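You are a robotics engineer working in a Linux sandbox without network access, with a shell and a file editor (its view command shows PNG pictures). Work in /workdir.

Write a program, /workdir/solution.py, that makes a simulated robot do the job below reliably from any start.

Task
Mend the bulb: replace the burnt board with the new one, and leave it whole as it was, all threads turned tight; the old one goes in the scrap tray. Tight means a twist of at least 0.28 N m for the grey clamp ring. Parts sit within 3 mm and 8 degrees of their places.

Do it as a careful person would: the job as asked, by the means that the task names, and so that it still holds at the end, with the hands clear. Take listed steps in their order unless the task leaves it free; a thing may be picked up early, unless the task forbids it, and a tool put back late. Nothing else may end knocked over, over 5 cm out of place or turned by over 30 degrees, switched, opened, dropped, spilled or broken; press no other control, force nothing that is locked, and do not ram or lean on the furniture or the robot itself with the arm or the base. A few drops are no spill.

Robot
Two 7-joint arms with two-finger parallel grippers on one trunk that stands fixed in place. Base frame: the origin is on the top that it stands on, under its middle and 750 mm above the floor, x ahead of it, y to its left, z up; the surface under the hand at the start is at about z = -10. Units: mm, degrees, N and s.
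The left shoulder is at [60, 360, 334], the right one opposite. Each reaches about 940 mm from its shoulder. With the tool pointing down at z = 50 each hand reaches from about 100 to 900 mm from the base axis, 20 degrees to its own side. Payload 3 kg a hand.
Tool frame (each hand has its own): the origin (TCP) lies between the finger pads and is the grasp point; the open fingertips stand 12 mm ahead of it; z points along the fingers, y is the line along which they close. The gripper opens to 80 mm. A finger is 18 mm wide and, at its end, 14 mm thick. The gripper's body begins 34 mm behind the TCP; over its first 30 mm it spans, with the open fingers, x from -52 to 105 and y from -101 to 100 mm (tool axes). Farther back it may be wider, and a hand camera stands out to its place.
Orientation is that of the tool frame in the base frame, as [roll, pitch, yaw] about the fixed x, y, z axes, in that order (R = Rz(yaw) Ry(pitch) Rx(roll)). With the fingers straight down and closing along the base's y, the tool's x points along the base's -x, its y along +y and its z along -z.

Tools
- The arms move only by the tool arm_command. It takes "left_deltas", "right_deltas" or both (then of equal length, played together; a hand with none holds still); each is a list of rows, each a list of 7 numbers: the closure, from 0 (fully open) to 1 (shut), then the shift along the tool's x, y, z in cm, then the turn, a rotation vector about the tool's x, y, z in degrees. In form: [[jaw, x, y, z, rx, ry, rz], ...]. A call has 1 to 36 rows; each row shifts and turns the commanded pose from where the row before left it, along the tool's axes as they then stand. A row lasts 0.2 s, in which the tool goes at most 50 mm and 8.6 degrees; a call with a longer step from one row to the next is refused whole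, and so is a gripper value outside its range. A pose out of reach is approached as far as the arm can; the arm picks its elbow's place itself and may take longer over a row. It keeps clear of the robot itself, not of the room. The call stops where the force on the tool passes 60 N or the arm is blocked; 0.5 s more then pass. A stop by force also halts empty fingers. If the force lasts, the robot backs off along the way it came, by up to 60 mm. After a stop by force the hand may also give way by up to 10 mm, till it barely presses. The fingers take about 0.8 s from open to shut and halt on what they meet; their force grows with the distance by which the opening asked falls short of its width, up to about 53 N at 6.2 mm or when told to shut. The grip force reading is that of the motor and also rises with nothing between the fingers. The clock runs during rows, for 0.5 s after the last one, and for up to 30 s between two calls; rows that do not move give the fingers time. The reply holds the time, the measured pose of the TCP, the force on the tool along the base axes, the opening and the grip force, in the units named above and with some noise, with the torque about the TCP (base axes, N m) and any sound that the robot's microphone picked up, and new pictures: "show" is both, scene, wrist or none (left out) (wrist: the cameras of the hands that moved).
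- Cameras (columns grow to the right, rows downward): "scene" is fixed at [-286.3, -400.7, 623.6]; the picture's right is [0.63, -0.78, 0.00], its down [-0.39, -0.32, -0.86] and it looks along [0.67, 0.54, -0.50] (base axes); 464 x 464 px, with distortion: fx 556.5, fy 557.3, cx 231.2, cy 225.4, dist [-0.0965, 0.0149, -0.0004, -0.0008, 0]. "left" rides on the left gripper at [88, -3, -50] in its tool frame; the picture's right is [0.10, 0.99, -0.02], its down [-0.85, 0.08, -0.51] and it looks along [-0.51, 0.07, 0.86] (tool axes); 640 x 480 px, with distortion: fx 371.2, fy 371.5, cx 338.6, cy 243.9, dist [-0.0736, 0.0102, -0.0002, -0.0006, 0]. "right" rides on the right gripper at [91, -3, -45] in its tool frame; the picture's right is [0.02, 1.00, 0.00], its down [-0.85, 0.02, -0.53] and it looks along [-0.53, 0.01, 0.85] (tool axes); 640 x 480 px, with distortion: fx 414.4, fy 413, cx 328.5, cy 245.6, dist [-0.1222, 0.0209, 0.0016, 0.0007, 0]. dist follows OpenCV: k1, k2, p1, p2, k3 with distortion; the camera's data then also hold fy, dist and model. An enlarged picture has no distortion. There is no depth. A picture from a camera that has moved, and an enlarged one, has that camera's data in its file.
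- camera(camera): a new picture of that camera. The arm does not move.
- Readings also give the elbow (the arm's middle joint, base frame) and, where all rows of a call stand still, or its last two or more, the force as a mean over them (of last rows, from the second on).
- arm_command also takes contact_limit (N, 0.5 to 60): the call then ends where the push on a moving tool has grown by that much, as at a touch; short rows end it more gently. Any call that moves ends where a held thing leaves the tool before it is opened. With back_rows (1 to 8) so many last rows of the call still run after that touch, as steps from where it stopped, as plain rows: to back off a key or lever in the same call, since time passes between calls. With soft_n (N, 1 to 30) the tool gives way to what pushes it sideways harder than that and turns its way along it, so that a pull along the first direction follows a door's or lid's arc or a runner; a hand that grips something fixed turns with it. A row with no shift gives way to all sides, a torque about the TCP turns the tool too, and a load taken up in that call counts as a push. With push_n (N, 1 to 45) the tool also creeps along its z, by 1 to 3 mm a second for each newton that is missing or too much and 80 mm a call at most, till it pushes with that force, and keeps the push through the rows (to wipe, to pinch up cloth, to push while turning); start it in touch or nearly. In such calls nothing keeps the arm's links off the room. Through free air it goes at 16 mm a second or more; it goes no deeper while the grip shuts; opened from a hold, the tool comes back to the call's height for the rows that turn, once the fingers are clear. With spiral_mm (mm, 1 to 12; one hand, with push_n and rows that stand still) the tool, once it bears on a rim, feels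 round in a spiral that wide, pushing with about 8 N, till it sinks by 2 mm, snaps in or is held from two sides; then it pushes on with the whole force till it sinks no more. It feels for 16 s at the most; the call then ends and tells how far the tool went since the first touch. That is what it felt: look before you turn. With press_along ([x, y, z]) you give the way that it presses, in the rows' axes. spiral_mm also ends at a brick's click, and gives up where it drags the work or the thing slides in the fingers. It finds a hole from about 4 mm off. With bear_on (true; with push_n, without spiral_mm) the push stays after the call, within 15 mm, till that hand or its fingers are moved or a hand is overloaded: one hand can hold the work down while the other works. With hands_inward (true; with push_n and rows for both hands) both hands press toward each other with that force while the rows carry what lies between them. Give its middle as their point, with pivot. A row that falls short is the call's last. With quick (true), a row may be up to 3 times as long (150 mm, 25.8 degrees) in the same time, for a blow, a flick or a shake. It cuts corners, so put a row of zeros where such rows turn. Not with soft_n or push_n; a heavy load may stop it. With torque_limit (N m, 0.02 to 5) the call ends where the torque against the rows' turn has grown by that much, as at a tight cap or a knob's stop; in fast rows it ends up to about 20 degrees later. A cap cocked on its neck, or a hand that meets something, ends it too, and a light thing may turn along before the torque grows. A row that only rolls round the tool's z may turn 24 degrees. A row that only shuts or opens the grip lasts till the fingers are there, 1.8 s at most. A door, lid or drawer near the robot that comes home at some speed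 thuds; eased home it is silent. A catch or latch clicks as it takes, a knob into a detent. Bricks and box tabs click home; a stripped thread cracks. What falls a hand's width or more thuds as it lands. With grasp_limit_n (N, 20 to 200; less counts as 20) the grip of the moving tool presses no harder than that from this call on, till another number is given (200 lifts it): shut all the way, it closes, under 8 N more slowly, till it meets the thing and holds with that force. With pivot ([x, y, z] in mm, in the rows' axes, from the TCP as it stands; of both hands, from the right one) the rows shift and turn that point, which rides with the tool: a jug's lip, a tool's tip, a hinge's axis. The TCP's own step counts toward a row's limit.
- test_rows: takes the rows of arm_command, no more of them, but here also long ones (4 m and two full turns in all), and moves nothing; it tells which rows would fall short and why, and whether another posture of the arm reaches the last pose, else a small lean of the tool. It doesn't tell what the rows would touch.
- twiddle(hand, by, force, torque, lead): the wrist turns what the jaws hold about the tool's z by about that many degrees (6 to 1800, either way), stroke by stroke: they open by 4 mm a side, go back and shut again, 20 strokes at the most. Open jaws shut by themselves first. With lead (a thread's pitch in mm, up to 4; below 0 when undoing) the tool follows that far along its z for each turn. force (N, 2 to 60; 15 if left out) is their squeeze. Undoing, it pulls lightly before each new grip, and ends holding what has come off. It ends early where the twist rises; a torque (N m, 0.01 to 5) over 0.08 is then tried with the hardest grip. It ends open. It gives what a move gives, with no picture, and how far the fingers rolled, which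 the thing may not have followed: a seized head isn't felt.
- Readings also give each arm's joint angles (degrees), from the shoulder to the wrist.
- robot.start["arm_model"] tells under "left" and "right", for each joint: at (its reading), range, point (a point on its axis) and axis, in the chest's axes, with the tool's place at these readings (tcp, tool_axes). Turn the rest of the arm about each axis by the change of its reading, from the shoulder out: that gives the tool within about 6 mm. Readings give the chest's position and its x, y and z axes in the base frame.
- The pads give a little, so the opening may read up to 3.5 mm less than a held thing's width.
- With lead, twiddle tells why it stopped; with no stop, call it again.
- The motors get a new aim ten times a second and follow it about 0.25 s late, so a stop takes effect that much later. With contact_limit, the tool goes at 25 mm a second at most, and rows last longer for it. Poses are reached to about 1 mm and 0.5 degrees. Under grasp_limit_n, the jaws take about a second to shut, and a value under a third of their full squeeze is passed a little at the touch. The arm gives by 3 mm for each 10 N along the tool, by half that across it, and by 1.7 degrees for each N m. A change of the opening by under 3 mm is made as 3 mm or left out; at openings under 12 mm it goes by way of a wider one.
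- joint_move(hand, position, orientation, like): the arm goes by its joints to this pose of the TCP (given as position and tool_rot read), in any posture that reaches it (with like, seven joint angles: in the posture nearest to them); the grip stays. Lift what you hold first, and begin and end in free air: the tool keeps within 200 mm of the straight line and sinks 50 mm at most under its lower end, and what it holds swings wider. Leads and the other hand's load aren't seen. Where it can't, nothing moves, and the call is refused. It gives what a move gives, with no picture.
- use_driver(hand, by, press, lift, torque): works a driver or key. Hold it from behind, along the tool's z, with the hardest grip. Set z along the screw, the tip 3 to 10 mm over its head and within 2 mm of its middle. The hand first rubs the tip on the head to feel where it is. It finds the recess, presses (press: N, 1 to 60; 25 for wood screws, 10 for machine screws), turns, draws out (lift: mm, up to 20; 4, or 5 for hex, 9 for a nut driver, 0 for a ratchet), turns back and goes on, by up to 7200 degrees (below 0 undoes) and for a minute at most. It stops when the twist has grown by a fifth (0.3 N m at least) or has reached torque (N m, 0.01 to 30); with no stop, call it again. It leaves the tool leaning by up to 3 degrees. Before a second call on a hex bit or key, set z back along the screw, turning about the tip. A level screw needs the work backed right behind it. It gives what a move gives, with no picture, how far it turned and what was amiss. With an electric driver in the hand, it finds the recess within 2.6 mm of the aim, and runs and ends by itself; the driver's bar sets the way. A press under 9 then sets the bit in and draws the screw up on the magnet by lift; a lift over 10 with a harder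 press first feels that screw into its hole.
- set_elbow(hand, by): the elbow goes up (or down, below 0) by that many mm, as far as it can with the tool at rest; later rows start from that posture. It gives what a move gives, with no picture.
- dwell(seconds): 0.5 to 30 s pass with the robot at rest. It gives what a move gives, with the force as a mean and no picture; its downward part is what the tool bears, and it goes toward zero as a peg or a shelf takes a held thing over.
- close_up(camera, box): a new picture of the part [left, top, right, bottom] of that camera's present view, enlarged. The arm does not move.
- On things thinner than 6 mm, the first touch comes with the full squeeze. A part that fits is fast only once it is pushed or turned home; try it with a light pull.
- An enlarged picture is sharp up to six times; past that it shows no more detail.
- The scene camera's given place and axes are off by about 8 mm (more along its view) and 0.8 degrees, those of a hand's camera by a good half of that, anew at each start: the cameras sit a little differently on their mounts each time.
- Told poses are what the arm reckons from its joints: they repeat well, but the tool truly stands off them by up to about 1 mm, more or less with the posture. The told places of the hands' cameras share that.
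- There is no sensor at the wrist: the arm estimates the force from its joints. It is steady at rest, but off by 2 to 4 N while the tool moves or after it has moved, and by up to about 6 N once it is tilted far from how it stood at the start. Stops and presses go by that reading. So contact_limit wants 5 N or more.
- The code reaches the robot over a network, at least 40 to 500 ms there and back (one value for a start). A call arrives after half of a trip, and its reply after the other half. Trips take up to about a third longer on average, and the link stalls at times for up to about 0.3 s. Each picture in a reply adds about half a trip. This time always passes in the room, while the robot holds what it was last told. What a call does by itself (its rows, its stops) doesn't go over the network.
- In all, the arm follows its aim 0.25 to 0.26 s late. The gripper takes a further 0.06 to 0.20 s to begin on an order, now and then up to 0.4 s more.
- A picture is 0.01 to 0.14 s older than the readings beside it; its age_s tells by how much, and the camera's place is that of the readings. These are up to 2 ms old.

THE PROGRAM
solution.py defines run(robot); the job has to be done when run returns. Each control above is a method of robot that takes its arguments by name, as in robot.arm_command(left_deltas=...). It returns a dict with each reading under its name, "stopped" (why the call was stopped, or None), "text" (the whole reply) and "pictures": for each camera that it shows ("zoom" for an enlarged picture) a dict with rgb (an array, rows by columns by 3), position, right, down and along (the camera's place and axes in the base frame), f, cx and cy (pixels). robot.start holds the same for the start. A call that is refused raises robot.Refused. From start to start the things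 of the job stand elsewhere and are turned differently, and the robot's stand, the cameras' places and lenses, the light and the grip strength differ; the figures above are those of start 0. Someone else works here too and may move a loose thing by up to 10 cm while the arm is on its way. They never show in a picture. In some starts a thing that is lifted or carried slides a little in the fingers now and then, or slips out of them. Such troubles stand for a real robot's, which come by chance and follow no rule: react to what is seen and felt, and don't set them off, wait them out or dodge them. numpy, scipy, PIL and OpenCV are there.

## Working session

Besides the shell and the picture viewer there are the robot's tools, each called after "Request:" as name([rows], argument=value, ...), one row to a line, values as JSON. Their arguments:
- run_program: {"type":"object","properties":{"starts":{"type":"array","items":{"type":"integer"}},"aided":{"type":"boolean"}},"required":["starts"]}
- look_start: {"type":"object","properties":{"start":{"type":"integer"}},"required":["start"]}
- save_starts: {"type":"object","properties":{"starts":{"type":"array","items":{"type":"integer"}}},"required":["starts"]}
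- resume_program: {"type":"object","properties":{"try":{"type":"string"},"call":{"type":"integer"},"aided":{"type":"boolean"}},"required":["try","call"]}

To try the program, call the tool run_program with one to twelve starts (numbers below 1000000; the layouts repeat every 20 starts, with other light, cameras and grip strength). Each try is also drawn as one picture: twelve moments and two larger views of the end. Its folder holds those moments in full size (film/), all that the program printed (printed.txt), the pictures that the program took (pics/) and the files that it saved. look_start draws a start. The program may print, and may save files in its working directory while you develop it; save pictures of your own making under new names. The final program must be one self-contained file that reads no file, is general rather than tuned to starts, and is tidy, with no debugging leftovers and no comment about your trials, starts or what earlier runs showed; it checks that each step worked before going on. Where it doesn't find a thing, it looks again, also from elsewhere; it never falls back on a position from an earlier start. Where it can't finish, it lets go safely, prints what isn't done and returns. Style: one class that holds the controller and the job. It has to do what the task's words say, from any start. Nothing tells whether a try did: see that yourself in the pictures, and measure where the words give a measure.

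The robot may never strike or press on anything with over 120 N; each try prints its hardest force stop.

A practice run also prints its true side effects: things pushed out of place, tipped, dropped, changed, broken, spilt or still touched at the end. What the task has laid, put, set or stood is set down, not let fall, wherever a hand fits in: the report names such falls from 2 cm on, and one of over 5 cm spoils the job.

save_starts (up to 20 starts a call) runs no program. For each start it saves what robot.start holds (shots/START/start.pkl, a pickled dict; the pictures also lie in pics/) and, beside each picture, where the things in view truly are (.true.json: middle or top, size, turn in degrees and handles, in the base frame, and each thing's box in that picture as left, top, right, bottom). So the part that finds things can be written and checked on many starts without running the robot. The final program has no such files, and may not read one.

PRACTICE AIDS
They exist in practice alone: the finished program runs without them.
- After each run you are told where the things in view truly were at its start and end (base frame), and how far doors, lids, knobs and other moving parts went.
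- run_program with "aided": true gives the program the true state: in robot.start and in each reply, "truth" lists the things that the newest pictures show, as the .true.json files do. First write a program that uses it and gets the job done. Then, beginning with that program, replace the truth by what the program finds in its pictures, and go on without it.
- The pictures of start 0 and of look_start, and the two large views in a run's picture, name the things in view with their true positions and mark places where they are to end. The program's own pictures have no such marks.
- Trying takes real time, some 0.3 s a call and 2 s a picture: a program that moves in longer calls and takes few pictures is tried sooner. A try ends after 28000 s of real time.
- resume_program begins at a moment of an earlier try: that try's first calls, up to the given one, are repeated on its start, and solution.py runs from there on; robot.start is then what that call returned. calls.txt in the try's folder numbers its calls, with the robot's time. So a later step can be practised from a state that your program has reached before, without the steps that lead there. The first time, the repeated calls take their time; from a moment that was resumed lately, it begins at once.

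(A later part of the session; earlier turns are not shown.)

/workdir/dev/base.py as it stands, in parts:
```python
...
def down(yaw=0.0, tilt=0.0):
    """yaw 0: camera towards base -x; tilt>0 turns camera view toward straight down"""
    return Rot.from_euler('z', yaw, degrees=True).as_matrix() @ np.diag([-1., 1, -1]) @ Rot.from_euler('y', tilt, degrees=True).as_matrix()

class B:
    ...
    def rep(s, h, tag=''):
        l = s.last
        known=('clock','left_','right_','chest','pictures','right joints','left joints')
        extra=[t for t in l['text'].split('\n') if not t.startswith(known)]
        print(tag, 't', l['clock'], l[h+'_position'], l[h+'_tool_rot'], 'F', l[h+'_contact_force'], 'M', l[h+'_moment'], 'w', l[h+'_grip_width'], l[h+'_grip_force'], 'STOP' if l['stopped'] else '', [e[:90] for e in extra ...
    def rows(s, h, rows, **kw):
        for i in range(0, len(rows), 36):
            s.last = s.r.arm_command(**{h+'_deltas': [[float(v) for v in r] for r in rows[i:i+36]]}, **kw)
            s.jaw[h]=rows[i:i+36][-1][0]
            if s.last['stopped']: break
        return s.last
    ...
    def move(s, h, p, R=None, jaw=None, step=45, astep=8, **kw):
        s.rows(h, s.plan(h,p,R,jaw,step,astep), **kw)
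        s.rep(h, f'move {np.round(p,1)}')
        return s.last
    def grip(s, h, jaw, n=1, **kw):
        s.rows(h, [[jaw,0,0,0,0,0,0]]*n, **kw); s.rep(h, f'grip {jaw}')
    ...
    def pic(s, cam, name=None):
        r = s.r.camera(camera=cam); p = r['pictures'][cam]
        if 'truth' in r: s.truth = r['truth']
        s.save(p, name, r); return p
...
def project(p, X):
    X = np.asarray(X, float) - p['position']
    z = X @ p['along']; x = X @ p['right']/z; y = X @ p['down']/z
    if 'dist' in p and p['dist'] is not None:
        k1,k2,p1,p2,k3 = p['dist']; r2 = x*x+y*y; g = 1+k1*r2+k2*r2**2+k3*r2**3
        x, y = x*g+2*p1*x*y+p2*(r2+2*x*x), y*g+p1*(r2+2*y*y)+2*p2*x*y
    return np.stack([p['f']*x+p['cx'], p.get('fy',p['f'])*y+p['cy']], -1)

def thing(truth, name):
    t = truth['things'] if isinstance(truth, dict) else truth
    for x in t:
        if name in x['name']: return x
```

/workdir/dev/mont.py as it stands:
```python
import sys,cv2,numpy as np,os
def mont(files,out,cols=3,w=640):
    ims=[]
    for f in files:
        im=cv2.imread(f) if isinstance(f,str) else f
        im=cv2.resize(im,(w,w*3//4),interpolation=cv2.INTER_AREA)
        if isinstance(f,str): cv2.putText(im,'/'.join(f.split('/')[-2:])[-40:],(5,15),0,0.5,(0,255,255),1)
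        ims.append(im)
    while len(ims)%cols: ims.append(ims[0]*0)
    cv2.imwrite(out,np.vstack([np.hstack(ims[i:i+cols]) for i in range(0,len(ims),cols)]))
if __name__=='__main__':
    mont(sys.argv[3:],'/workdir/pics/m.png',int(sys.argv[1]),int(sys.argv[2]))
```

```bash
cd /workdir/runs/009_start0 && python3 ../../dev/mont.py 3 640 h0.png h0z.png h1.png h1z.png h2z.png k0.png; head -50 printed.txt | grep -v '^grip' | cut -c1-170; tail -2 calls.txt
```

```text
move [ 148 -103   13] t 196.5 [147.6, -103.0, 12.9] [179.9, 0.3, -105.0] F [0.4, -0.1, 1.7] M [0.05, 0.04, -0.03] w 23.7 0.1  []
move [ 148 -103   60] t 199.4 [148.2, -102.8, 60.0] [-179.8, 0.0, -105.0] F [-1.9, 0.4, 0.6] M [0.02, -0.24, 0.01] w 11.4 33.9  []
move [ 148 -103  170] t 201.2 [147.7, -102.8, 170.1] [179.8, -0.1, -105.1] F [0.1, 1.7, 0.1] M [-0.2, -0.09, -0.06] w 11.4 33.3  []
move [348  76 170] t 203.8 [349.4, 76.4, 169.2] [-179.8, 0.2, -179.1] F [-1.5, 1.0, 1.5] M [-0.14, -0.19, -0.04] w 11.4 33.2  []
move [348  76 120] t 205.2 [347.2, 75.1, 120.1] [179.9, -0.1, -179.0] F [-0.6, 1.3, 0.7] M [-0.14, -0.12, -0.07] w 11.4 33.5  []
{'name': 'new board', 'centre': [347.0, 75.0, 108.0], 'size': [41.0, 41.0, 22.0], 'yaw': -89.0, 'tilt': 0, 'foot_top_z': [97.0, 119.0]}
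move [348  76  95] t 209.2 [348.1, 75.9, 103.5] [179.9, -0.1, -179.0] F [-0.1, 1.0, 2.7] M [-0.17, 0.05, 0.05] w 11.4 33.3 STOP ['stopped in row 14 (right hand): the forc
{'name': 'new board', 'centre': [348.0, 76.0, 91.0], 'size': [41.0, 41.0, 22.0], 'yaw': -89.0, 'tilt': 0, 'foot_top_z': [81.0, 102.0]}
move [348  76 170] t 211.8 [347.2, 76.4, 169.6] [-179.9, 0.3, -179.0] F [-0.6, 0.7, 1.2] M [-0.1, -0.12, 0.02] w 79.5 0.1  []
move [230 100 170] t 213.2 [230.4, 99.9, 170.7] [-179.8, -0.3, -149.7] F [-0.2, 0.5, 0.6] M [-0.07, -0.03, 0.01] w 79.5 0.1  []
move [230 100  40] t 214.4 [229.6, 100.1, 39.6] [-180.0, -0.1, -150.4] F [1.1, 0.1, 1.5] M [-0.13, 0.1, 0.09] w 79.5 0.1  []
move [230 100   8] t 216.0 [230.3, 100.4, 8.4] [179.9, 0.0, -150.0] F [-0.1, 0.8, 0.6] M [-0.09, -0.01, -0.02] w 79.5 0.0  []
move [230 100 170] t 219.1 [228.9, 99.7, 169.9] [179.8, 0.0, -150.0] F [-0.6, -0.6, -1.2] M [-0.09, -0.14, 0.06] w 51.3 53.1  []
move [348  76 170] t 222.1 [349.1, 76.5, 170.3] [-179.8, 0.2, -70.2] F [-0.6, 0.3, 1.1] M [-0.16, -0.04, -0.06] w 51.3 53.1  []
move [348  76 115] t 223.5 [348.5, 75.5, 115.3] [-179.8, -0.2, -69.8] F [-0.4, 1.1, 2.4] M [-0.08, 0.0, 0.13] w 51.3 52.7  []
move [348  76  90] t 226.9 [347.8, 75.6, 96.7] [-179.9, -0.3, -69.8] F [-2.1, 1.4, 1.7] M [-0.14, -0.09, 0.05] w 51.3 53.1 STOP ['stopped in row 14 (right hand): the forc
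{'name': 'grey clamp ring', 'centre': [348.0, 76.0, 87.0], 'size': [52.0, 52.0, 17.0], 'yaw': 45.0, 'tilt': 0, 'foot_top_z': [78.0, 96.0]}
press t 228.0 [347.8, 75.6, 96.7] [-179.9, -0.3, -69.8] F [-1.8, 1.1, 1.5] M [-0.11, -0.1, 0.06] w 51.3 53.1  []
turn t 231.8 [347.5, 76.5, 96.1] [-179.8, -0.2, 170.1] F [-2.7, 2.0, 1.8] M [0.06, -0.12, 0.06] w 51.0 52.6  []
{'name': 'grey clamp ring', 'centre': [348.0, 76.0, 86.0], 'size': [52.0, 52.0, 17.0], 'yaw': -75.0, 'tilt': 0, 'foot_top_z': [78.0, 95.0]}
turn t 240.2 [347.0, 76.5, 95.6] [179.7, -0.2, 169.9] F [-4.0, 4.0, 1.3] M [0.28, -0.13, 0.15] w 51.0 53.7  []
{'name': 'grey clamp ring', 'centre': [348.0, 76.0, 86.0], 'size': [52.0, 52.0, 17.0], 'yaw': 165.0, 'tilt': 0, 'foot_top_z': [77.0, 95.0]}
turn t 248.5 [346.5, 76.7, 96.0] [179.8, -0.4, 170.1] F [-5.3, 0.8, 0.9] M [0.25, 0.07, -0.09] w 50.7 52.7  []
{'name': 'grey clamp ring', 'centre': [348.0, 76.0, 85.0], 'size': [52.0, 52.0, 17.0], 'yaw': 44.0, 'tilt': 0, 'foot_top_z': [77.0, 94.0]}
turn t 256.6 [346.9, 76.3, 96.0] [-180.0, -0.2, 170.0] F [-5.9, 0.7, 0.8] M [-0.12, -0.09, -0.02] w 51.0 52.6  []
{'name': 'grey clamp ring', 'centre': [348.0, 76.0, 85.0], 'size': [52.0, 52.0, 17.0], 'yaw': -76.0, 'tilt': 0, 'foot_top_z': [76.0, 94.0]}
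turn t 264.9 [346.7, 76.6, 95.7] [179.9, -0.3, 169.9] F [-5.5, 0.9, 1.0] M [0.13, -0.17, -0.17] w 50.7 53.1  []
{'name': 'grey clamp ring', 'centre': [348.0, 76.0, 84.0], 'size': [52.0, 52.0, 17.0], 'yaw': 163.0, 'tilt': 0, 'foot_top_z': [76.0, 93.0]}
turn t 273.4 [347.1, 76.4, 95.8] [179.7, -0.1, 170.3] F [-1.5, 3.0, 2.4] M [0.06, -0.06, 0.08] w 50.7 52.5  []
{'name': 'grey clamp ring', 'centre': [348.0, 76.0, 84.0], 'size': [52.0, 52.0, 17.0], 'yaw': 43.0, 'tilt': 0, 'foot_top_z': [75.0, 93.0]}
turn t 281.5 [346.9, 76.6, 96.0] [179.7, -0.3, 169.8] F [-3.7, 3.9, 1.8] M [0.01, -0.19, -0.01] w 51.0 52.3  []
{'name': 'grey clamp ring', 'centre': [348.0, 76.0, 83.0], 'size': [52.0, 52.0, 17.0], 'yaw': -78.0, 'tilt': 0, 'foot_top_z': [75.0, 92.0]}
196 290.7 s arm_command
197 292.0 s arm_command
```

View /workdir/pics/m.png

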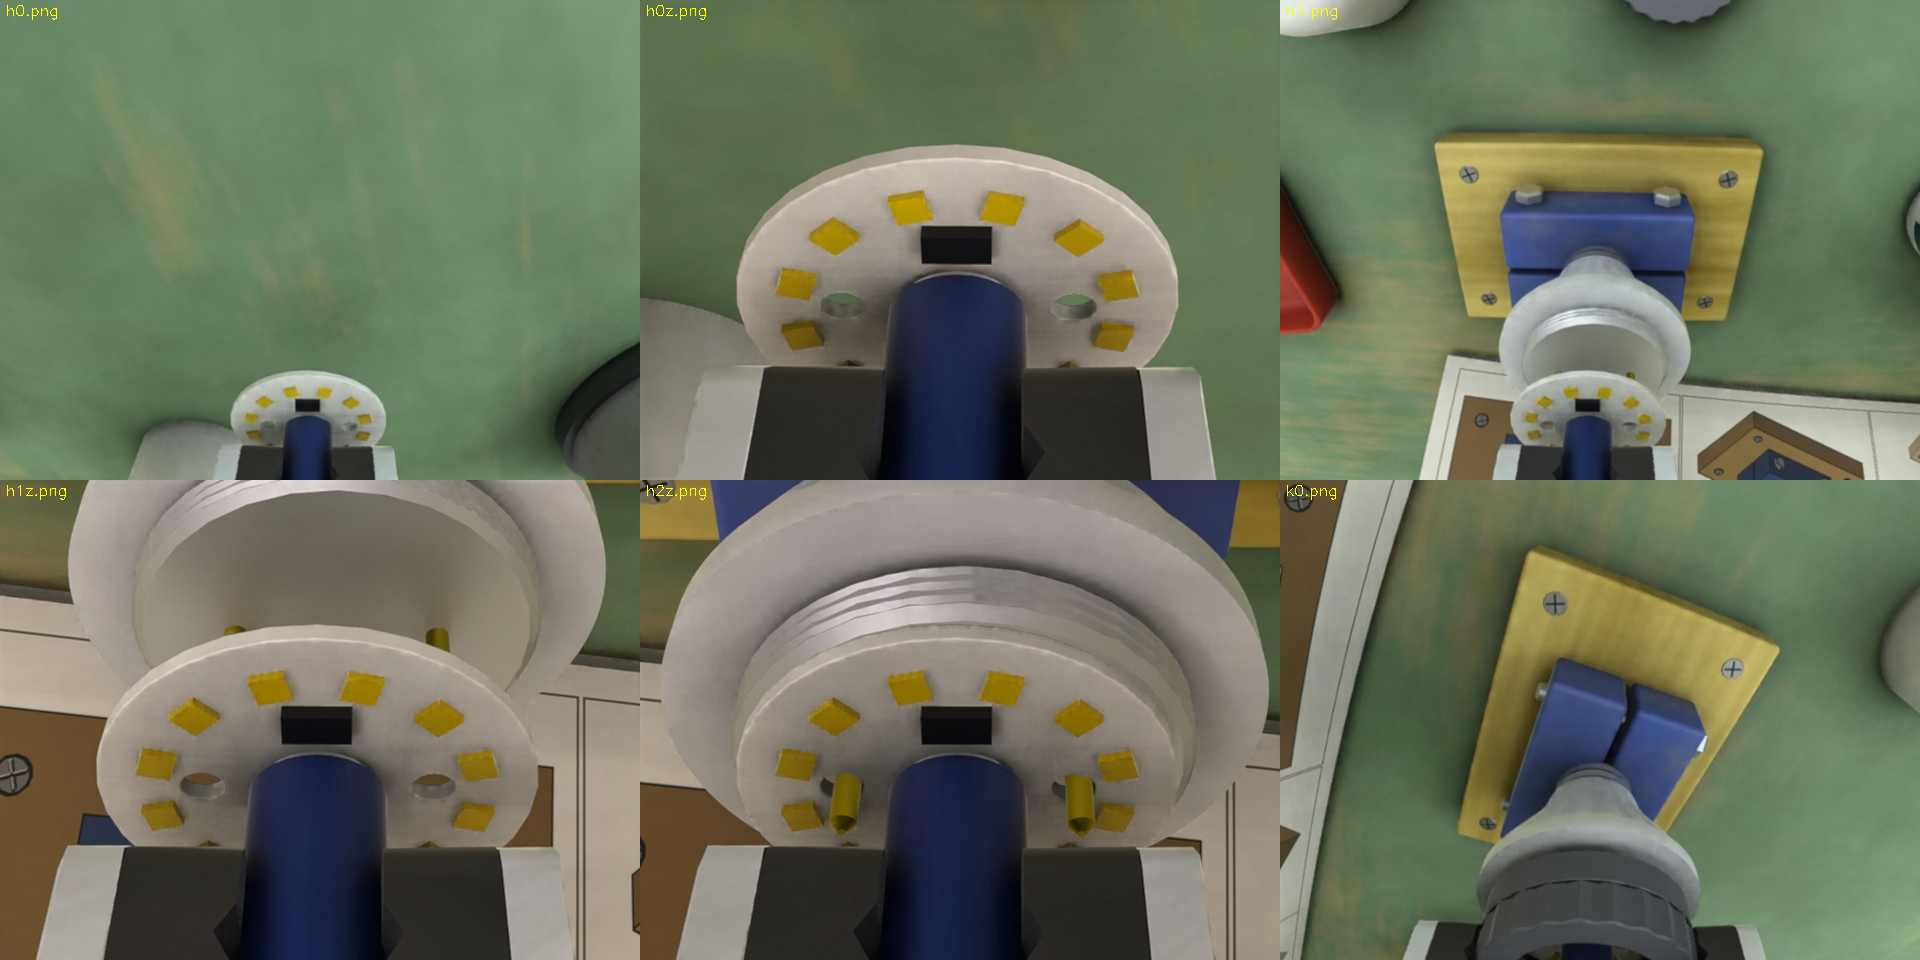

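```bash
cd /workdir && cat > dev/e7.py <<'EOF'
def run(robot):
    b = B(robot); h='right'
    x,y=348,76
    for i in range(22):
        b.rows(h,[[1,0,0,0,0,0,1]]*2); b.rep(h,'t')
        if 'crack' in b.last['text']: break
    b.pic(h); print(thing(b.truth,'ring'))
    b.grip(h,0)
    R=down(30)
    b.move(h,[x,y,170])
    b.move(h,[230,-20,170],R)
    b.move(h,[230,-20,60],R)
    b.move(h,[230,-20,18],R,step=10)
    b.grip(h,1.0,grasp_limit_n=200)
    b.move(h,[230,-20,170],R)
    b.pic(h,'m0')
    b.move(h,[x,y,170],R)
    b.move(h,[x,y,135],R,step=15)
    b.pic(h,'m1')
    b.move(h,[x,y,95],R,step=2,contact_limit=6)
    for i in range(12):
        b.rows(h,[[1,0,0,0.1,0,0,0]]); b.rep(h,'push')
    b.pic(h,'m2'); print(thing(b.truth,'dome'))
    b.rows(h,[[1,0,0,-0.3,0,0,0]]*3)
    b.grip(h,0)
    b.move(h,[x,y,250])
EOF
cat dev/base.py dev/e7.py > solution.py
```

```text
(no output)
```

Request:
resume_program(try="runs/009_start0", call=197, aided=true)

```text
start 0: the program ran to its end; ended at 348 s after 51 calls; force stops 0; side effects: none; picture: runs/010_start0/film.png
truly, at the start (base frame, mm): new board middle [219.0, -33.0, 1.0], turned -15.0 degrees; white bulb dome middle [348.0, 76.0, 99.0], turned -89.0 degrees; leaflet middle [561.0, 184.0, 123.0], turned -98.0 degrees; spray bottle middle [339.0, 275.0, 125.0], turned 62.0 degrees; frosted plastic cup middle [396.0, -324.0, 53.0], turned 87.0 degrees
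truly, at the end (base frame, mm): white bulb dome middle [348.0, 77.0, 100.0], turned -91.0 degrees; burnt board middle [368.0, -128.0, 5.0], turned -81.0 degrees; scrap tray top [368.0, -128.0, -6.0], turned -81.0 degrees; spray bottle middle [339.0, 275.0, 125.0], turned 62.0 degrees; leaflet middle [561.0, 184.0, 123.0], turned -98.0 degrees; scrap tray middle [368.0, -128.0, 3.0], turned -81.0 degrees; copper armature middle [441.0, 562.0, 49.0], turned -155.0 degrees
.0 t 323.6 [229.7, -20.3, 18.1] [-180.0, -0.2, -150.0] F [0.1, 0.9, 0.9] M [-0.03, 0.0, 0.04] w 54.3 49.8  []
move [230 -20 170] t 325.1 [229.7, -19.7, 169.9] [-180.0, -0.2, -150.0] F [0.0, -0.3, 1.6] M [0.04, 0.01, -0.05] w 54.3 49.8  []
move [348  76 170] t 326.9 [348.7, 75.9, 170.6] [179.9, 0.0, -150.0] F [-1.3, 0.4, -0.2] M [-0.01, -0.17, 0.03] w 54.3 50.9  []
move [348  76 135] t 328.7 [348.6, 75.1, 134.0] [-180.0, 0.0, -150.1] F [-1.4, 0.4, 1.0] M [-0.2, -0.11, 0.06] w 58.5 53.3  []
move [348  76  95] t 333.1 [347.8, 77.0, 103.5] [-180.0, 0.0, -150.1] F [-0.6, -0.2, 2.5] M [-0.19, -0.17, -0.06] w 58.8 52.8 STOP ['stopped in row 18 (right hand): the force on the tool changed by as much as was asked; the']
push t 333.9 [347.7, 77.1, 103.4] [-179.9, -0.1, -150.1] F [-0.5, -2.6, 4.9] M [-0.21, -0.21, -0.04] w 58.8 53.3  []
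push t 334.8 [347.7, 77.1, 103.4] [-179.9, -0.1, -150.1] F [-1.1, -3.5, 7.9] M [-0.23, -0.2, -0.04] w 58.8 52.6  []
push t 335.6 [347.8, 77.1, 103.4] [-179.9, -0.1, -150.1] F [-1.8, -4.1, 10.4] M [-0.23, -0.21, -0.04] w 58.8 53.1  []
push t 336.5 [347.9, 77.2, 103.3] [-179.9, -0.1, -150.1] F [-2.4, -5.1, 13.7] M [-0.26, -0.2, -0.04] w 58.8 52.9  []
push t 337.3 [348.0, 77.2, 103.3] [-179.9, -0.1, -150.1] F [-3.4, -6.0, 16.6] M [-0.25, -0.21, -0.04] w 58.8 52.7  []
push t 338.1 [348.1, 77.2, 103.3] [-179.9, 0.0, -150.1] F [-4.0, -6.4, 19.0] M [-0.28, -0.21, -0.05] w 58.8 53.7  []
push t 339.0 [348.1, 77.2, 103.2] [-179.9, 0.0, -150.1] F [-4.6, -7.4, 21.9] M [-0.28, -0.2, -0.04] w 58.8 52.9  []
push t 339.8 [348.2, 77.2, 103.2] [-179.9, 0.0, -150.1] F [-5.2, -8.1, 24.7] M [-0.29, -0.18, -0.05] w 58.8 53.2  []
push t 340.7 [348.1, 77.2, 103.2] [-179.9, 0.1, -150.2] F [-4.0, -6.7, 26.7] M [-0.3, -0.19, -0.03] w 58.8 53.4  []
push t 341.5 [348.3, 77.3, 103.2] [-179.9, 0.0, -150.1] F [-6.6, -8.6, 29.6] M [-0.4, -0.2, -0.01] w 58.8 52.7  []
push t 342.4 [348.2, 77.2, 103.1] [-179.9, 0.1, -150.2] F [-5.7, -7.8, 32.1] M [-0.36, -0.23, -0.01] w 58.8 52.9  []
push t 343.2 [348.3, 77.3, 103.1] [-180.0, 0.1, -150.2] F [-6.1, -8.4, 34.6] M [-0.37, -0.2, 0.0] w 58.8 52.4  []
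{'name': 'white bulb dome', 'centre': [348.0, 77.0, 100.0], 'size': [60.0, 60.0, 49.0], 'yaw': -92.0, 'tilt': 0, 'foot_top_z': [75.0, 125.0]}
grip 0 t 346.1 [347.9, 77.0, 103.3] [-179.9, 0.2, -150.1] F [-1.0, 0.8, 1.4] M [-0.18, -0.21, 0.03] w 79.8 0.0  []
move [348  76 250] t 347.6 [348.1, 75.9, 247.1] [-180.0, 0.3, -150.1] F [-0.3, -1.2, 1.7] M [0.14, 0.0, 0.01] w 79.8 0.0  []
```

```bash
cd /workdir/runs/010_start0 && head -34 printed.txt | cut -c1-170
```

```text
t t 293.0 [347.8, 75.2, 96.0] [180.0, 0.0, -88.4] F [1.3, 0.7, 1.8] M [-0.1, 0.47, 0.75] w 50.4 52.7  []
t t 294.1 [347.8, 75.3, 96.0] [180.0, 0.0, -90.4] F [1.1, 1.6, 1.7] M [-0.03, 0.09, 0.97] w 50.4 51.9  []
t t 295.1 [347.8, 75.4, 95.9] [-180.0, 0.0, -92.2] F [-0.4, -1.4, 1.1] M [0.13, -0.04, 1.04] w 50.4 52.0  []
t t 296.2 [347.7, 75.5, 95.9] [180.0, -0.1, -94.2] F [-0.7, 0.0, -0.5] M [-0.14, -0.66, 0.7] w 50.4 52.3  []
t t 297.2 [347.7, 75.8, 95.7] [180.0, -0.1, -95.9] F [-1.0, 0.9, 3.0] M [-0.21, -0.55, 1.05] w 50.4 52.9  []
t t 298.2 [347.8, 76.0, 95.7] [180.0, -0.2, -97.7] F [0.3, 0.5, 1.4] M [-0.17, -0.19, 1.33] w 50.7 53.0  []
t t 299.3 [347.7, 75.6, 95.6] [-180.0, -0.2, -99.9] F [-1.6, -0.3, 1.2] M [0.16, -0.08, 1.12] w 50.7 53.0  []
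t t 300.3 [347.6, 75.6, 95.6] [-180.0, -0.2, -102.2] F [-1.0, 0.7, 0.4] M [-0.02, 0.16, 0.88] w 51.0 53.0  []
t t 301.4 [347.6, 75.7, 95.6] [-180.0, -0.3, -104.5] F [-1.6, 0.3, -0.8] M [-0.16, -0.48, 0.91] w 51.0 53.0  []
t t 302.4 [347.6, 75.7, 95.6] [-180.0, 0.1, -106.6] F [0.0, 0.9, 0.9] M [-0.26, 0.3, 0.81] w 51.0 53.1  []
t t 303.4 [347.6, 75.9, 95.5] [180.0, 0.1, -108.8] F [-0.2, 1.7, 1.1] M [-0.33, 0.03, 0.23] w 51.0 53.0  []
t t 304.5 [347.5, 75.6, 95.5] [-180.0, 0.1, -111.2] F [-1.0, 0.5, 2.2] M [-0.16, 0.09, 0.41] w 50.7 52.9  []
t t 305.5 [347.5, 75.5, 95.6] [180.0, 0.0, -113.2] F [-1.0, 1.1, 3.0] M [-0.1, -0.15, 0.37] w 50.7 53.5  []
t t 306.6 [347.4, 75.4, 95.6] [-180.0, -0.1, -115.2] F [-1.3, 0.1, 1.1] M [-0.03, -0.17, 0.43] w 50.4 53.0  []
t t 307.6 [347.3, 75.4, 95.6] [180.0, -0.1, -116.7] F [-1.2, -1.3, 2.4] M [0.04, -0.31, 0.53] w 50.4 52.3  []
t t 308.6 [347.3, 75.5, 95.6] [180.0, -0.2, -118.3] F [-0.3, -0.9, 1.7] M [0.02, -0.18, 0.83] w 50.4 51.6  []
t t 309.7 [347.4, 75.6, 95.6] [180.0, -0.2, -119.8] F [-0.3, 0.2, 1.9] M [0.15, -0.14, 1.13] w 50.4 53.0  []
t t 310.7 [347.4, 75.7, 95.6] [-179.9, 0.0, -121.8] F [0.3, -0.6, 1.6] M [-0.09, -0.2, 1.06] w 50.7 52.5  []
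t t 311.8 [347.2, 75.4, 95.5] [180.0, -0.1, -124.0] F [-2.7, 1.7, 1.5] M [-0.01, 0.15, 1.13] w 50.7 52.7  []
t t 312.9 [347.4, 75.8, 95.5] [-180.0, 0.2, -126.2] F [-3.4, 1.5, -0.1] M [0.03, -0.01, 0.91] w 51.0 53.2  []
t t 313.9 [347.1, 75.5, 95.6] [180.0, 0.2, -128.2] F [-2.6, 2.2, -0.4] M [-0.02, 0.16, 0.84] w 51.0 53.4  []
t t 315.0 [347.1, 75.6, 95.6] [180.0, 0.2, -130.5] F [-2.5, 4.7, 1.4] M [-0.36, -0.12, 0.88] w 51.0 52.9  []
{'name': 'grey clamp ring', 'centre': [348.0, 76.0, 83.0], 'size': [52.0, 52.0, 17.0], 'yaw': -107.0, 'tilt': 0, 'foot_top_z': [75.0, 92.0]}
grip 0 t 316.4 [347.4, 75.3, 95.7] [180.0, 0.2, -131.8] F [0.8, -0.6, 2.0] M [0.07, 0.09, 0.05] w 80.1 0.1  []
move [348  76 170] t 317.5 [347.9, 76.2, 169.5] [180.0, 0.3, -131.8] F [-0.1, 0.7, 1.3] M [-0.05, -0.03, -0.07] w 80.1 0.1  []
move [230 -20 170] t 319.0 [231.0, -20.6, 171.5] [179.7, 0.1, -150.0] F [-0.2, 0.7, 0.7] M [-0.12, -0.03, -0.04] w 80.1 0.0  []
move [230 -20  60] t 320.2 [229.7, -20.6, 60.0] [-179.6, -0.1, -150.0] F [-0.7, 0.2, 0.6] M [-0.05, -0.05, 0.1] w 80.1 0.1  []
move [230 -20  18] t 321.9 [230.0, -20.4, 17.6] [179.9, -0.2, -150.0] F [-0.7, 0.0, 1.8] M [0.0, -0.04, 0.09] w 80.1 0.0  []
grip 1.0 t 323.6 [229.7, -20.3, 18.1] [-180.0, -0.2, -150.0] F [0.1, 0.9, 0.9] M [-0.03, 0.0, 0.04] w 54.3 49.8  []
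move [230 -20 170] t 325.1 [229.7, -19.7, 169.9] [-180.0, -0.2, -150.0] F [0.0, -0.3, 1.6] M [0.04, 0.01, -0.05] w 54.3 49.8  []
move [348  76 170] t 326.9 [348.7, 75.9, 170.6] [179.9, 0.0, -150.0] F [-1.3, 0.4, -0.2] M [-0.01, -0.17, 0.03] w 54.3 50.9  []
move [348  76 135] t 328.7 [348.6, 75.1, 134.0] [-180.0, 0.0, -150.1] F [-1.4, 0.4, 1.0] M [-0.2, -0.11, 0.06] w 58.5 53.3  []
move [348  76  95] t 333.1 [347.8, 77.0, 103.5] [-180.0, 0.0, -150.1] F [-0.6, -0.2, 2.5] M [-0.19, -0.17, -0.06] w 58.8 52.8 STOP ['stopped in row 18 (right hand): the f
push t 333.9 [347.7, 77.1, 103.4] [-179.9, -0.1, -150.1] F [-0.5, -2.6, 4.9] M [-0.21, -0.21, -0.04] w 58.8 53.3  []
```

```bash
cd /workdir/runs/010_start0 && grep -n heard printed.txt ../00[5-9]*/printed.txt | cut -c1-400;  python3 ../../dev/mont.py 3 640 m0.png m1.png m2.png ../005_start0/g0.png ../005_start0/g1.png ../005_start0/g2.png
```

```text
../005_start0/printed.txt:12:pull t 30.2 [347.4, 75.9, 108.3] [-179.6, 0.0, -149.7] F [-0.6, 1.2, -0.2] M [-0.12, -0.1, -0.08] w 58.8 25.9 q [33.6, 19.2, 21.9, 132.6, -14.7, 30.5, 36.8] STOP None ["right joints allow a turn about the tool's z of: [90.0, -280.0]", 'heard: pop']
```

View /workdir/pics/m.png

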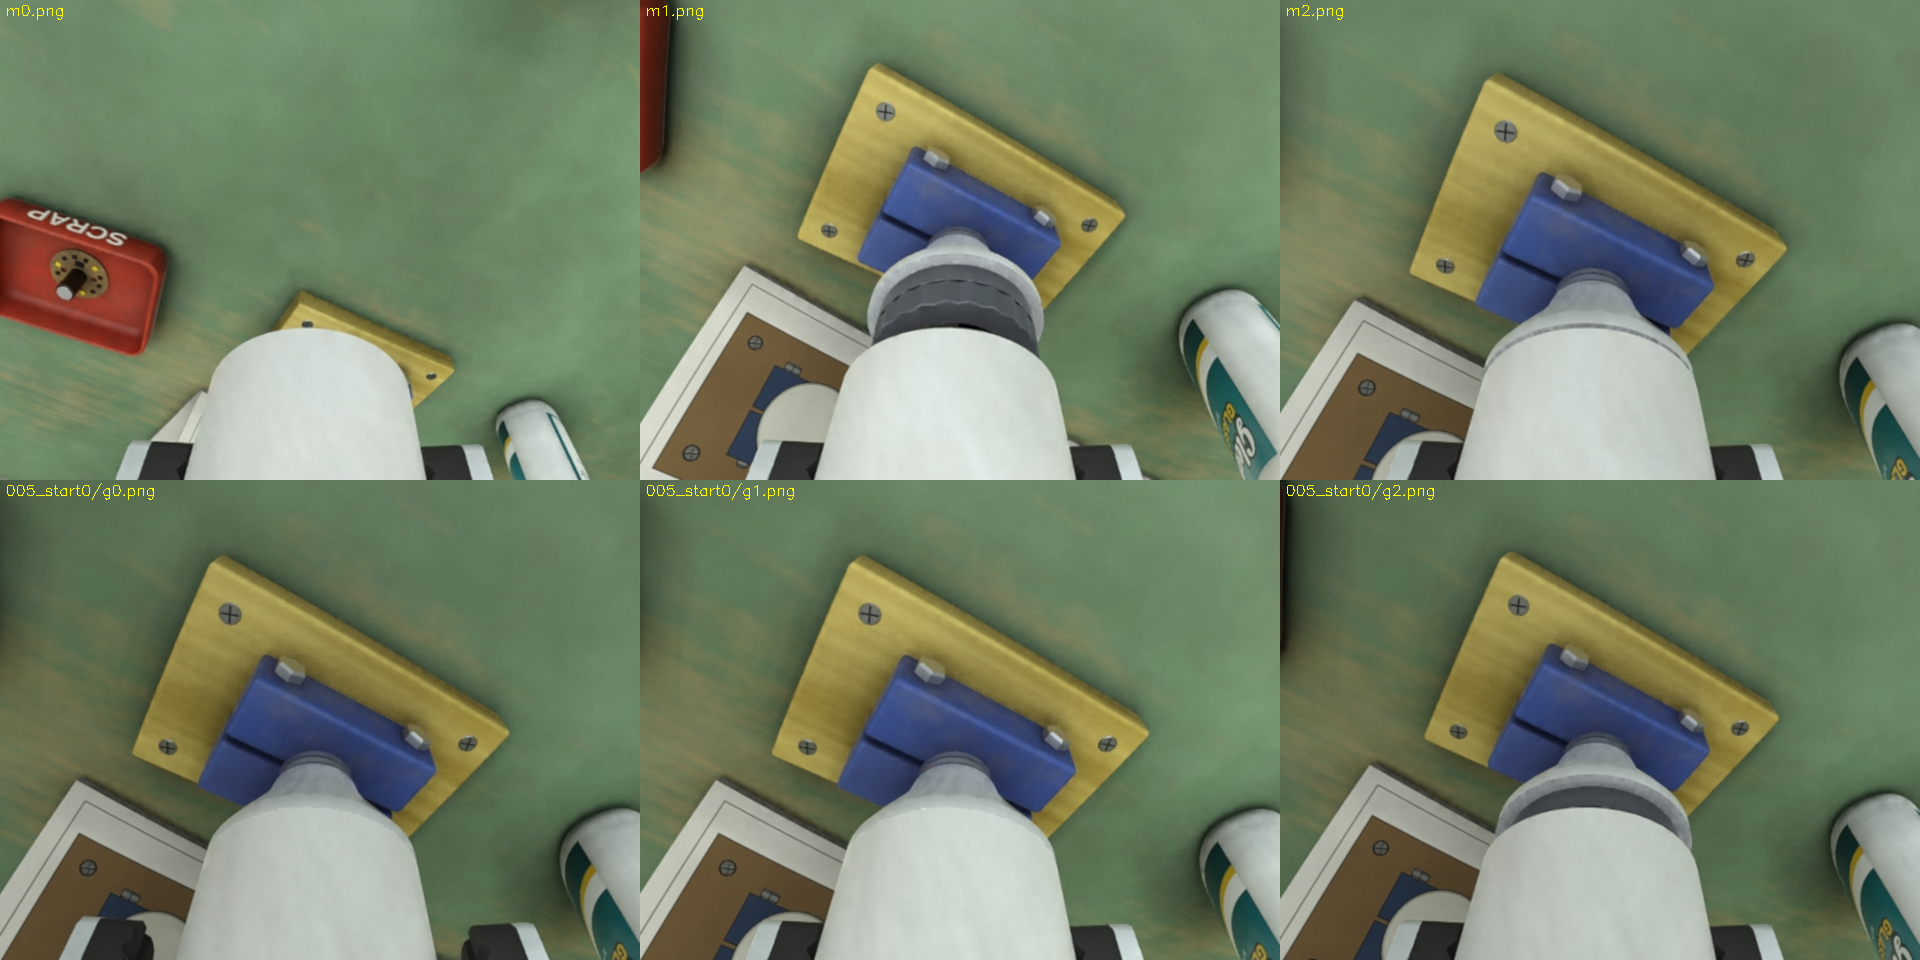

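```bash
cd /workdir && tail -24 runs/010_start0/calls.txt | head -10; cat > dev/e8.py <<'EOF'
def run(robot):
    b = B(robot); h='right'
    R=down(30)
    for (x,y) in [(347.6,75.9),(347.2,76.5),(348.3,75.5)]:
        b.move(h,[x,y,112],R,step=3,contact_limit=8)
        b.move(h,[x,y,108],R,step=2,contact_limit=8)
        b.move(h,[x,y,95],R,step=1,contact_limit=6)
        b.pic(h); print(thing(b.truth,'dome'))
        for i in range(9):
            b.rows(h,[[1,0,0,0.17,0,0,0]]); b.rep(h,'push')
        b.pic(h,f'm{x}'); print(thing(b.truth,'dome'))
        b.rows(h,[[1,0,0,-0.17,0,0,0]]*9); b.rep(h,'back')
        for i in range(3):
            b.rows(h,[[1,0,0,-0.1,0,0,0]]); b.rep(h,'pull')
        if b.last[h+'_contact_force'][2]<-3: break
EOF
cat dev/base.py dev/e8.py > solution.py
```

```text
225 321.9 s arm_command
226 323.6 s arm_command
227 325.1 s arm_command
228 325.3 s camera
229 326.9 s arm_command
230 328.7 s arm_command
231 328.8 s camera
232 333.1 s arm_command
233 333.9 s arm_command
234 334.8 s arm_command
```

Request:
resume_program(try="runs/010_start0", call=231, aided=true)

```text
start 0: the program ran to its end; ended at 348 s after 18 calls; force stops 0; side effects: bulb dome is still touched; picture: runs/011_start0/film.png
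truly, at the start (base frame, mm): new board middle [219.0, -33.0, 1.0], turned -15.0 degrees; white bulb dome middle [348.0, 76.0, 99.0], turned -89.0 degrees; leaflet middle [561.0, 184.0, 123.0], turned -98.0 degrees; spray bottle middle [339.0, 275.0, 125.0], turned 62.0 degrees; frosted plastic cup middle [396.0, -324.0, 53.0], turned 87.0 degrees
truly, at the end (base frame, mm): white bulb dome middle [348.0, 76.0, 99.0], turned -91.0 degrees; burnt board middle [368.0, -128.0, 5.0], turned -81.0 degrees; scrap tray top [368.0, -128.0, -6.0], turned -81.0 degrees; spray bottle middle [339.0, 275.0, 125.0], turned 62.0 degrees; scrap tray middle [368.0, -128.0, 3.0], turned -81.0 degrees; leaflet middle [561.0, 184.0, 123.0], turned -98.0 degrees; copper armature middle [441.0, 562.0, 49.0], turned -155.0 degrees
move [347.6  75.9 112. ] t 331.1 [347.9, 76.2, 112.0] [180.0, 0.0, -150.1] F [-0.8, 0.0, 2.1] M [-0.11, -0.09, 0.12] w 58.8 53.6  []
move [347.6  75.9 108. ] t 332.4 [347.7, 75.9, 108.9] [180.0, 0.0, -150.1] F [0.0, 1.7, 1.8] M [-0.17, 0.01, 0.05] w 58.8 52.7  []
move [347.6  75.9  95. ] t 334.7 [347.7, 76.4, 103.5] [180.0, 0.0, -150.1] F [-0.2, 0.5, 2.1] M [-0.06, -0.15, -0.02] w 58.8 52.6 STOP ['stopped in row 8 (right hand): the force on the tool changed by as much as was asked; the ']
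{'name': 'white bulb dome', 'centre': [348.0, 77.0, 101.0], 'size': [60.0, 60.0, 49.0], 'yaw': -91.0, 'tilt': 0, 'foot_top_z': [76.0, 125.0]}
push t 335.8 [347.8, 76.6, 103.4] [180.0, -0.1, -150.1] F [-0.6, 0.2, 7.0] M [-0.12, -0.11, -0.03] w 58.8 53.4  []
push t 336.7 [347.8, 76.6, 103.4] [180.0, 0.0, -150.1] F [0.1, 0.8, 9.4] M [-0.13, -0.14, -0.02] w 58.8 53.1  []
push t 337.5 [347.9, 76.7, 103.3] [180.0, 0.0, -150.1] F [-0.4, -0.4, 14.6] M [-0.14, -0.06, -0.04] w 58.8 53.2  []
push t 338.4 [348.1, 76.7, 103.3] [180.0, 0.0, -150.1] F [-1.9, -1.9, 20.2] M [-0.17, -0.06, -0.04] w 58.8 52.8  []
push t 339.2 [348.2, 76.7, 103.2] [180.0, 0.0, -150.1] F [-2.7, -2.7, 23.1] M [-0.16, -0.06, -0.03] w 58.8 53.2  []
push t 340.1 [348.2, 76.7, 103.2] [180.0, 0.0, -150.1] F [-4.0, -4.2, 28.7] M [-0.19, -0.04, -0.04] w 58.8 52.7  []
push t 340.9 [348.3, 76.9, 103.0] [180.0, 0.0, -150.1] F [-5.6, -5.7, 34.2] M [-0.2, -0.03, -0.04] w 58.8 53.5  []
push t 341.8 [348.4, 76.9, 102.9] [179.9, 0.0, -150.1] F [-6.0, -6.6, 37.1] M [-0.16, 0.01, -0.03] w 58.8 53.1  []
push t 342.7 [348.1, 76.7, 102.0] [-179.9, 0.1, -150.1] F [-9.3, -9.0, 39.0] M [-0.26, 0.09, -0.01] w 58.8 53.3  ['heard: snap']
{'name': 'white bulb dome', 'centre': [348.0, 76.0, 99.0], 'size': [60.0, 60.0, 49.0], 'yaw': -91.0, 'tilt': 0, 'foot_top_z': [75.0, 124.0]}
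back t 345.3 [348.1, 76.6, 102.0] [-179.9, 0.1, -150.0] F [-0.8, 0.9, -0.5] M [-0.03, -0.4, 0.19] w 58.8 53.3  []
pull t 346.2 [348.1, 76.6, 102.0] [-179.9, 0.1, -150.0] F [-0.8, 1.3, -4.2] M [-0.05, -0.42, 0.21] w 58.8 52.4  []
pull t 347.0 [348.1, 76.6, 102.0] [-179.9, 0.0, -149.9] F [-0.3, 1.5, -7.1] M [-0.06, -0.4, 0.23] w 58.8 52.8  []
pull t 347.9 [348.0, 76.6, 102.0] [-179.9, 0.0, -149.9] F [0.3, 1.8, -10.9] M [-0.06, -0.37, 0.24] w 58.8 53.2  []
```

```bash
cd /workdir/runs/011_start0 && head -16 printed.txt | cut -c1-250
```

```text
move [347.6  75.9 112. ] t 331.1 [347.9, 76.2, 112.0] [180.0, 0.0, -150.1] F [-0.8, 0.0, 2.1] M [-0.11, -0.09, 0.12] w 58.8 53.6  []
move [347.6  75.9 108. ] t 332.4 [347.7, 75.9, 108.9] [180.0, 0.0, -150.1] F [0.0, 1.7, 1.8] M [-0.17, 0.01, 0.05] w 58.8 52.7  []
move [347.6  75.9  95. ] t 334.7 [347.7, 76.4, 103.5] [180.0, 0.0, -150.1] F [-0.2, 0.5, 2.1] M [-0.06, -0.15, -0.02] w 58.8 52.6 STOP ['stopped in row 8 (right hand): the force on the tool changed by as much as was asked; the ']
{'name': 'white bulb dome', 'centre': [348.0, 77.0, 101.0], 'size': [60.0, 60.0, 49.0], 'yaw': -91.0, 'tilt': 0, 'foot_top_z': [76.0, 125.0]}
push t 335.8 [347.8, 76.6, 103.4] [180.0, -0.1, -150.1] F [-0.6, 0.2, 7.0] M [-0.12, -0.11, -0.03] w 58.8 53.4  []
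push t 336.7 [347.8, 76.6, 103.4] [180.0, 0.0, -150.1] F [0.1, 0.8, 9.4] M [-0.13, -0.14, -0.02] w 58.8 53.1  []
push t 337.5 [347.9, 76.7, 103.3] [180.0, 0.0, -150.1] F [-0.4, -0.4, 14.6] M [-0.14, -0.06, -0.04] w 58.8 53.2  []
push t 338.4 [348.1, 76.7, 103.3] [180.0, 0.0, -150.1] F [-1.9, -1.9, 20.2] M [-0.17, -0.06, -0.04] w 58.8 52.8  []
push t 339.2 [348.2, 76.7, 103.2] [180.0, 0.0, -150.1] F [-2.7, -2.7, 23.1] M [-0.16, -0.06, -0.03] w 58.8 53.2  []
push t 340.1 [348.2, 76.7, 103.2] [180.0, 0.0, -150.1] F [-4.0, -4.2, 28.7] M [-0.19, -0.04, -0.04] w 58.8 52.7  []
push t 340.9 [348.3, 76.9, 103.0] [180.0, 0.0, -150.1] F [-5.6, -5.7, 34.2] M [-0.2, -0.03, -0.04] w 58.8 53.5  []
push t 341.8 [348.4, 76.9, 102.9] [179.9, 0.0, -150.1] F [-6.0, -6.6, 37.1] M [-0.16, 0.01, -0.03] w 58.8 53.1  []
push t 342.7 [348.1, 76.7, 102.0] [-179.9, 0.1, -150.1] F [-9.3, -9.0, 39.0] M [-0.26, 0.09, -0.01] w 58.8 53.3  ['heard: snap']
{'name': 'white bulb dome', 'centre': [348.0, 76.0, 99.0], 'size': [60.0, 60.0, 49.0], 'yaw': -91.0, 'tilt': 0, 'foot_top_z': [75.0, 124.0]}
back t 345.3 [348.1, 76.6, 102.0] [-179.9, 0.1, -150.0] F [-0.8, 0.9, -0.5] M [-0.03, -0.4, 0.19] w 58.8 53.3  []
pull t 346.2 [348.1, 76.6, 102.0] [-179.9, 0.1, -150.0] F [-0.8, 1.3, -4.2] M [-0.05, -0.42, 0.21] w 58.8 52.4  []
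```

```bash
cd /workdir && df -h . | tail -1; python3 -c "
import pickle,json,numpy as np,cv2,sys
sys.path.insert(0,'dev')
from base import *
from mont import mont
ims=[]
np.set_printoptions(precision=2,suppress=True,linewidth=200)
for s in range(20):
    d=pickle.load(open(f'shots/{s}/start.pkl','rb'))
    o=[]
    for h in ('right','left'):
        p=d['pictures'][h]; R=Rot.from_euler('xyz',d[h+'_tool_rot'],degrees=True).as_matrix(); t=np.array(d[h+'_position'])
        o+=[(R.T@(p['position']-t)).round(),R.T@p['along'],round(p['f']),project(p,t+R@[9,0,12]).round()]
        if s<10: ims.append(p['rgb'][:,:,::-1])
    print(s,*o)
mont(ims,'pics/m.png',5,360)
"
```

```text
/dev/vda        252G  1.6G   80G   2% /
0 [ 92.  -5. -45.] [-0.53  0.01  0.85] 414 [340. 420.] [ 88.  -2. -49.] [-0.51  0.07  0.86] 371 [311. 386.]
1 [ 87.   1. -48.] [-0.57  0.05  0.82] 398 [308. 354.] [ 89.   3. -46.] [-0.49  0.04  0.87] 347 [310. 409.]
2 [ 93.  -7. -46.] [-0.49 -0.03  0.87] 386 [374. 416.] [ 90.  -4. -44.] [-0.63 -0.02  0.78] 347 [331. 347.]
3 [ 89.  -3. -45.] [-0.51  0.05  0.86] 374 [332. 393.] [ 93.   0. -49.] [-0.54  0.02  0.84] 341 [315. 373.]
4 [ 87.   3. -46.] [-0.57 -0.06  0.82] 340 [345. 356.] [ 93.   4. -45.] [-0.5  -0.04  0.87] 355 [321. 403.]
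5 [ 91.  -4. -49.] [-0.63  0.07  0.78] 347 [306. 329.] [ 90.  -1. -44.] [-0.62 -0.01  0.79] 394 [346. 374.]
6 [ 87.  -7. -48.] [-0.6  -0.05  0.8 ] 361 [380. 335.] [ 86.   4. -46.] [-0.57 -0.06  0.82] 362 [341. 356.]
7 [ 93.  -1. -48.] [-0.61  0.07  0.79] 406 [286. 347.] [ 92.  -0. -47.] [-0.62  0.05  0.78] 338 [296. 337.]
8 [ 93.  -6. -48.] [-0.56 -0.02  0.83] 348 [326. 385.] [ 82.   5. -44.] [-0.55 -0.03  0.83] 361 [296. 353.]
9 [ 92.  -7. -49.] [-0.61 -0.    0.79] 389 [324. 347.] [ 88.  -1. -48.] [-0.6  -0.06  0.8 ] 384 [351. 343.]
10 [ 86.  -7. -45.] [-0.61 -0.03  0.79] 351 [349. 329.] [ 86.   7. -44.] [-0.53  0.04  0.85] 354 [279. 376.]
11 [ 90.   5. -48.] [-0.63  0.03  0.78] 400 [307. 345.] [ 88.  -0. -44.] [-0.61 -0.04  0.79] 374 [325. 355.]
12 [ 90.  -6. -44.] [-0.5   0.    0.87] 342 [317. 401.] [ 87.  -6. -45.] [-0.62 -0.05  0.78] 355 [361. 327.]
13 [ 83.  -5. -45.] [-0.62  0.01  0.78] 359 [338. 332.] [ 88.   0. -46.] [-0.52  0.02  0.85] 337 [309. 386.]
14 [ 86.   2. -48.] [-0.63 -0.01  0.77] 314 [305. 316.] [ 90.  -3. -44.] [-0.61 -0.03  0.79] 406 [359. 361.]
15 [ 88.  -1. -46.] [-0.5  -0.05  0.87] 402 [344. 407.] [ 92.   0. -47.] [-0.62  0.02  0.78] 362 [328. 352.]
16 [ 90.  -5. -47.] [-0.52 -0.07  0.85] 349 [346. 386.] [ 94.   4. -47.] [-0.52 -0.06  0.85] 368 [343. 409.]
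17 [ 89.  -2. -50.] [-0.55  0.04  0.83] 394 [295. 371.] [ 86.   3. -47.] [-0.57 -0.02  0.82] 398 [310. 380.]
18 [ 92.  -6. -48.] [-0.61  0.05  0.79] 332 [316. 347.] [ 90.  -1. -46.] [-0.56 -0.05  0.82] 398 [357. 368.]
19 [ 87.  -7. -48.] [-0.54 -0.05  0.84] 338 [363. 372.] [ 83.   4. -44.] [-0.62  0.06  0.78] 385 [293. 326.]
```

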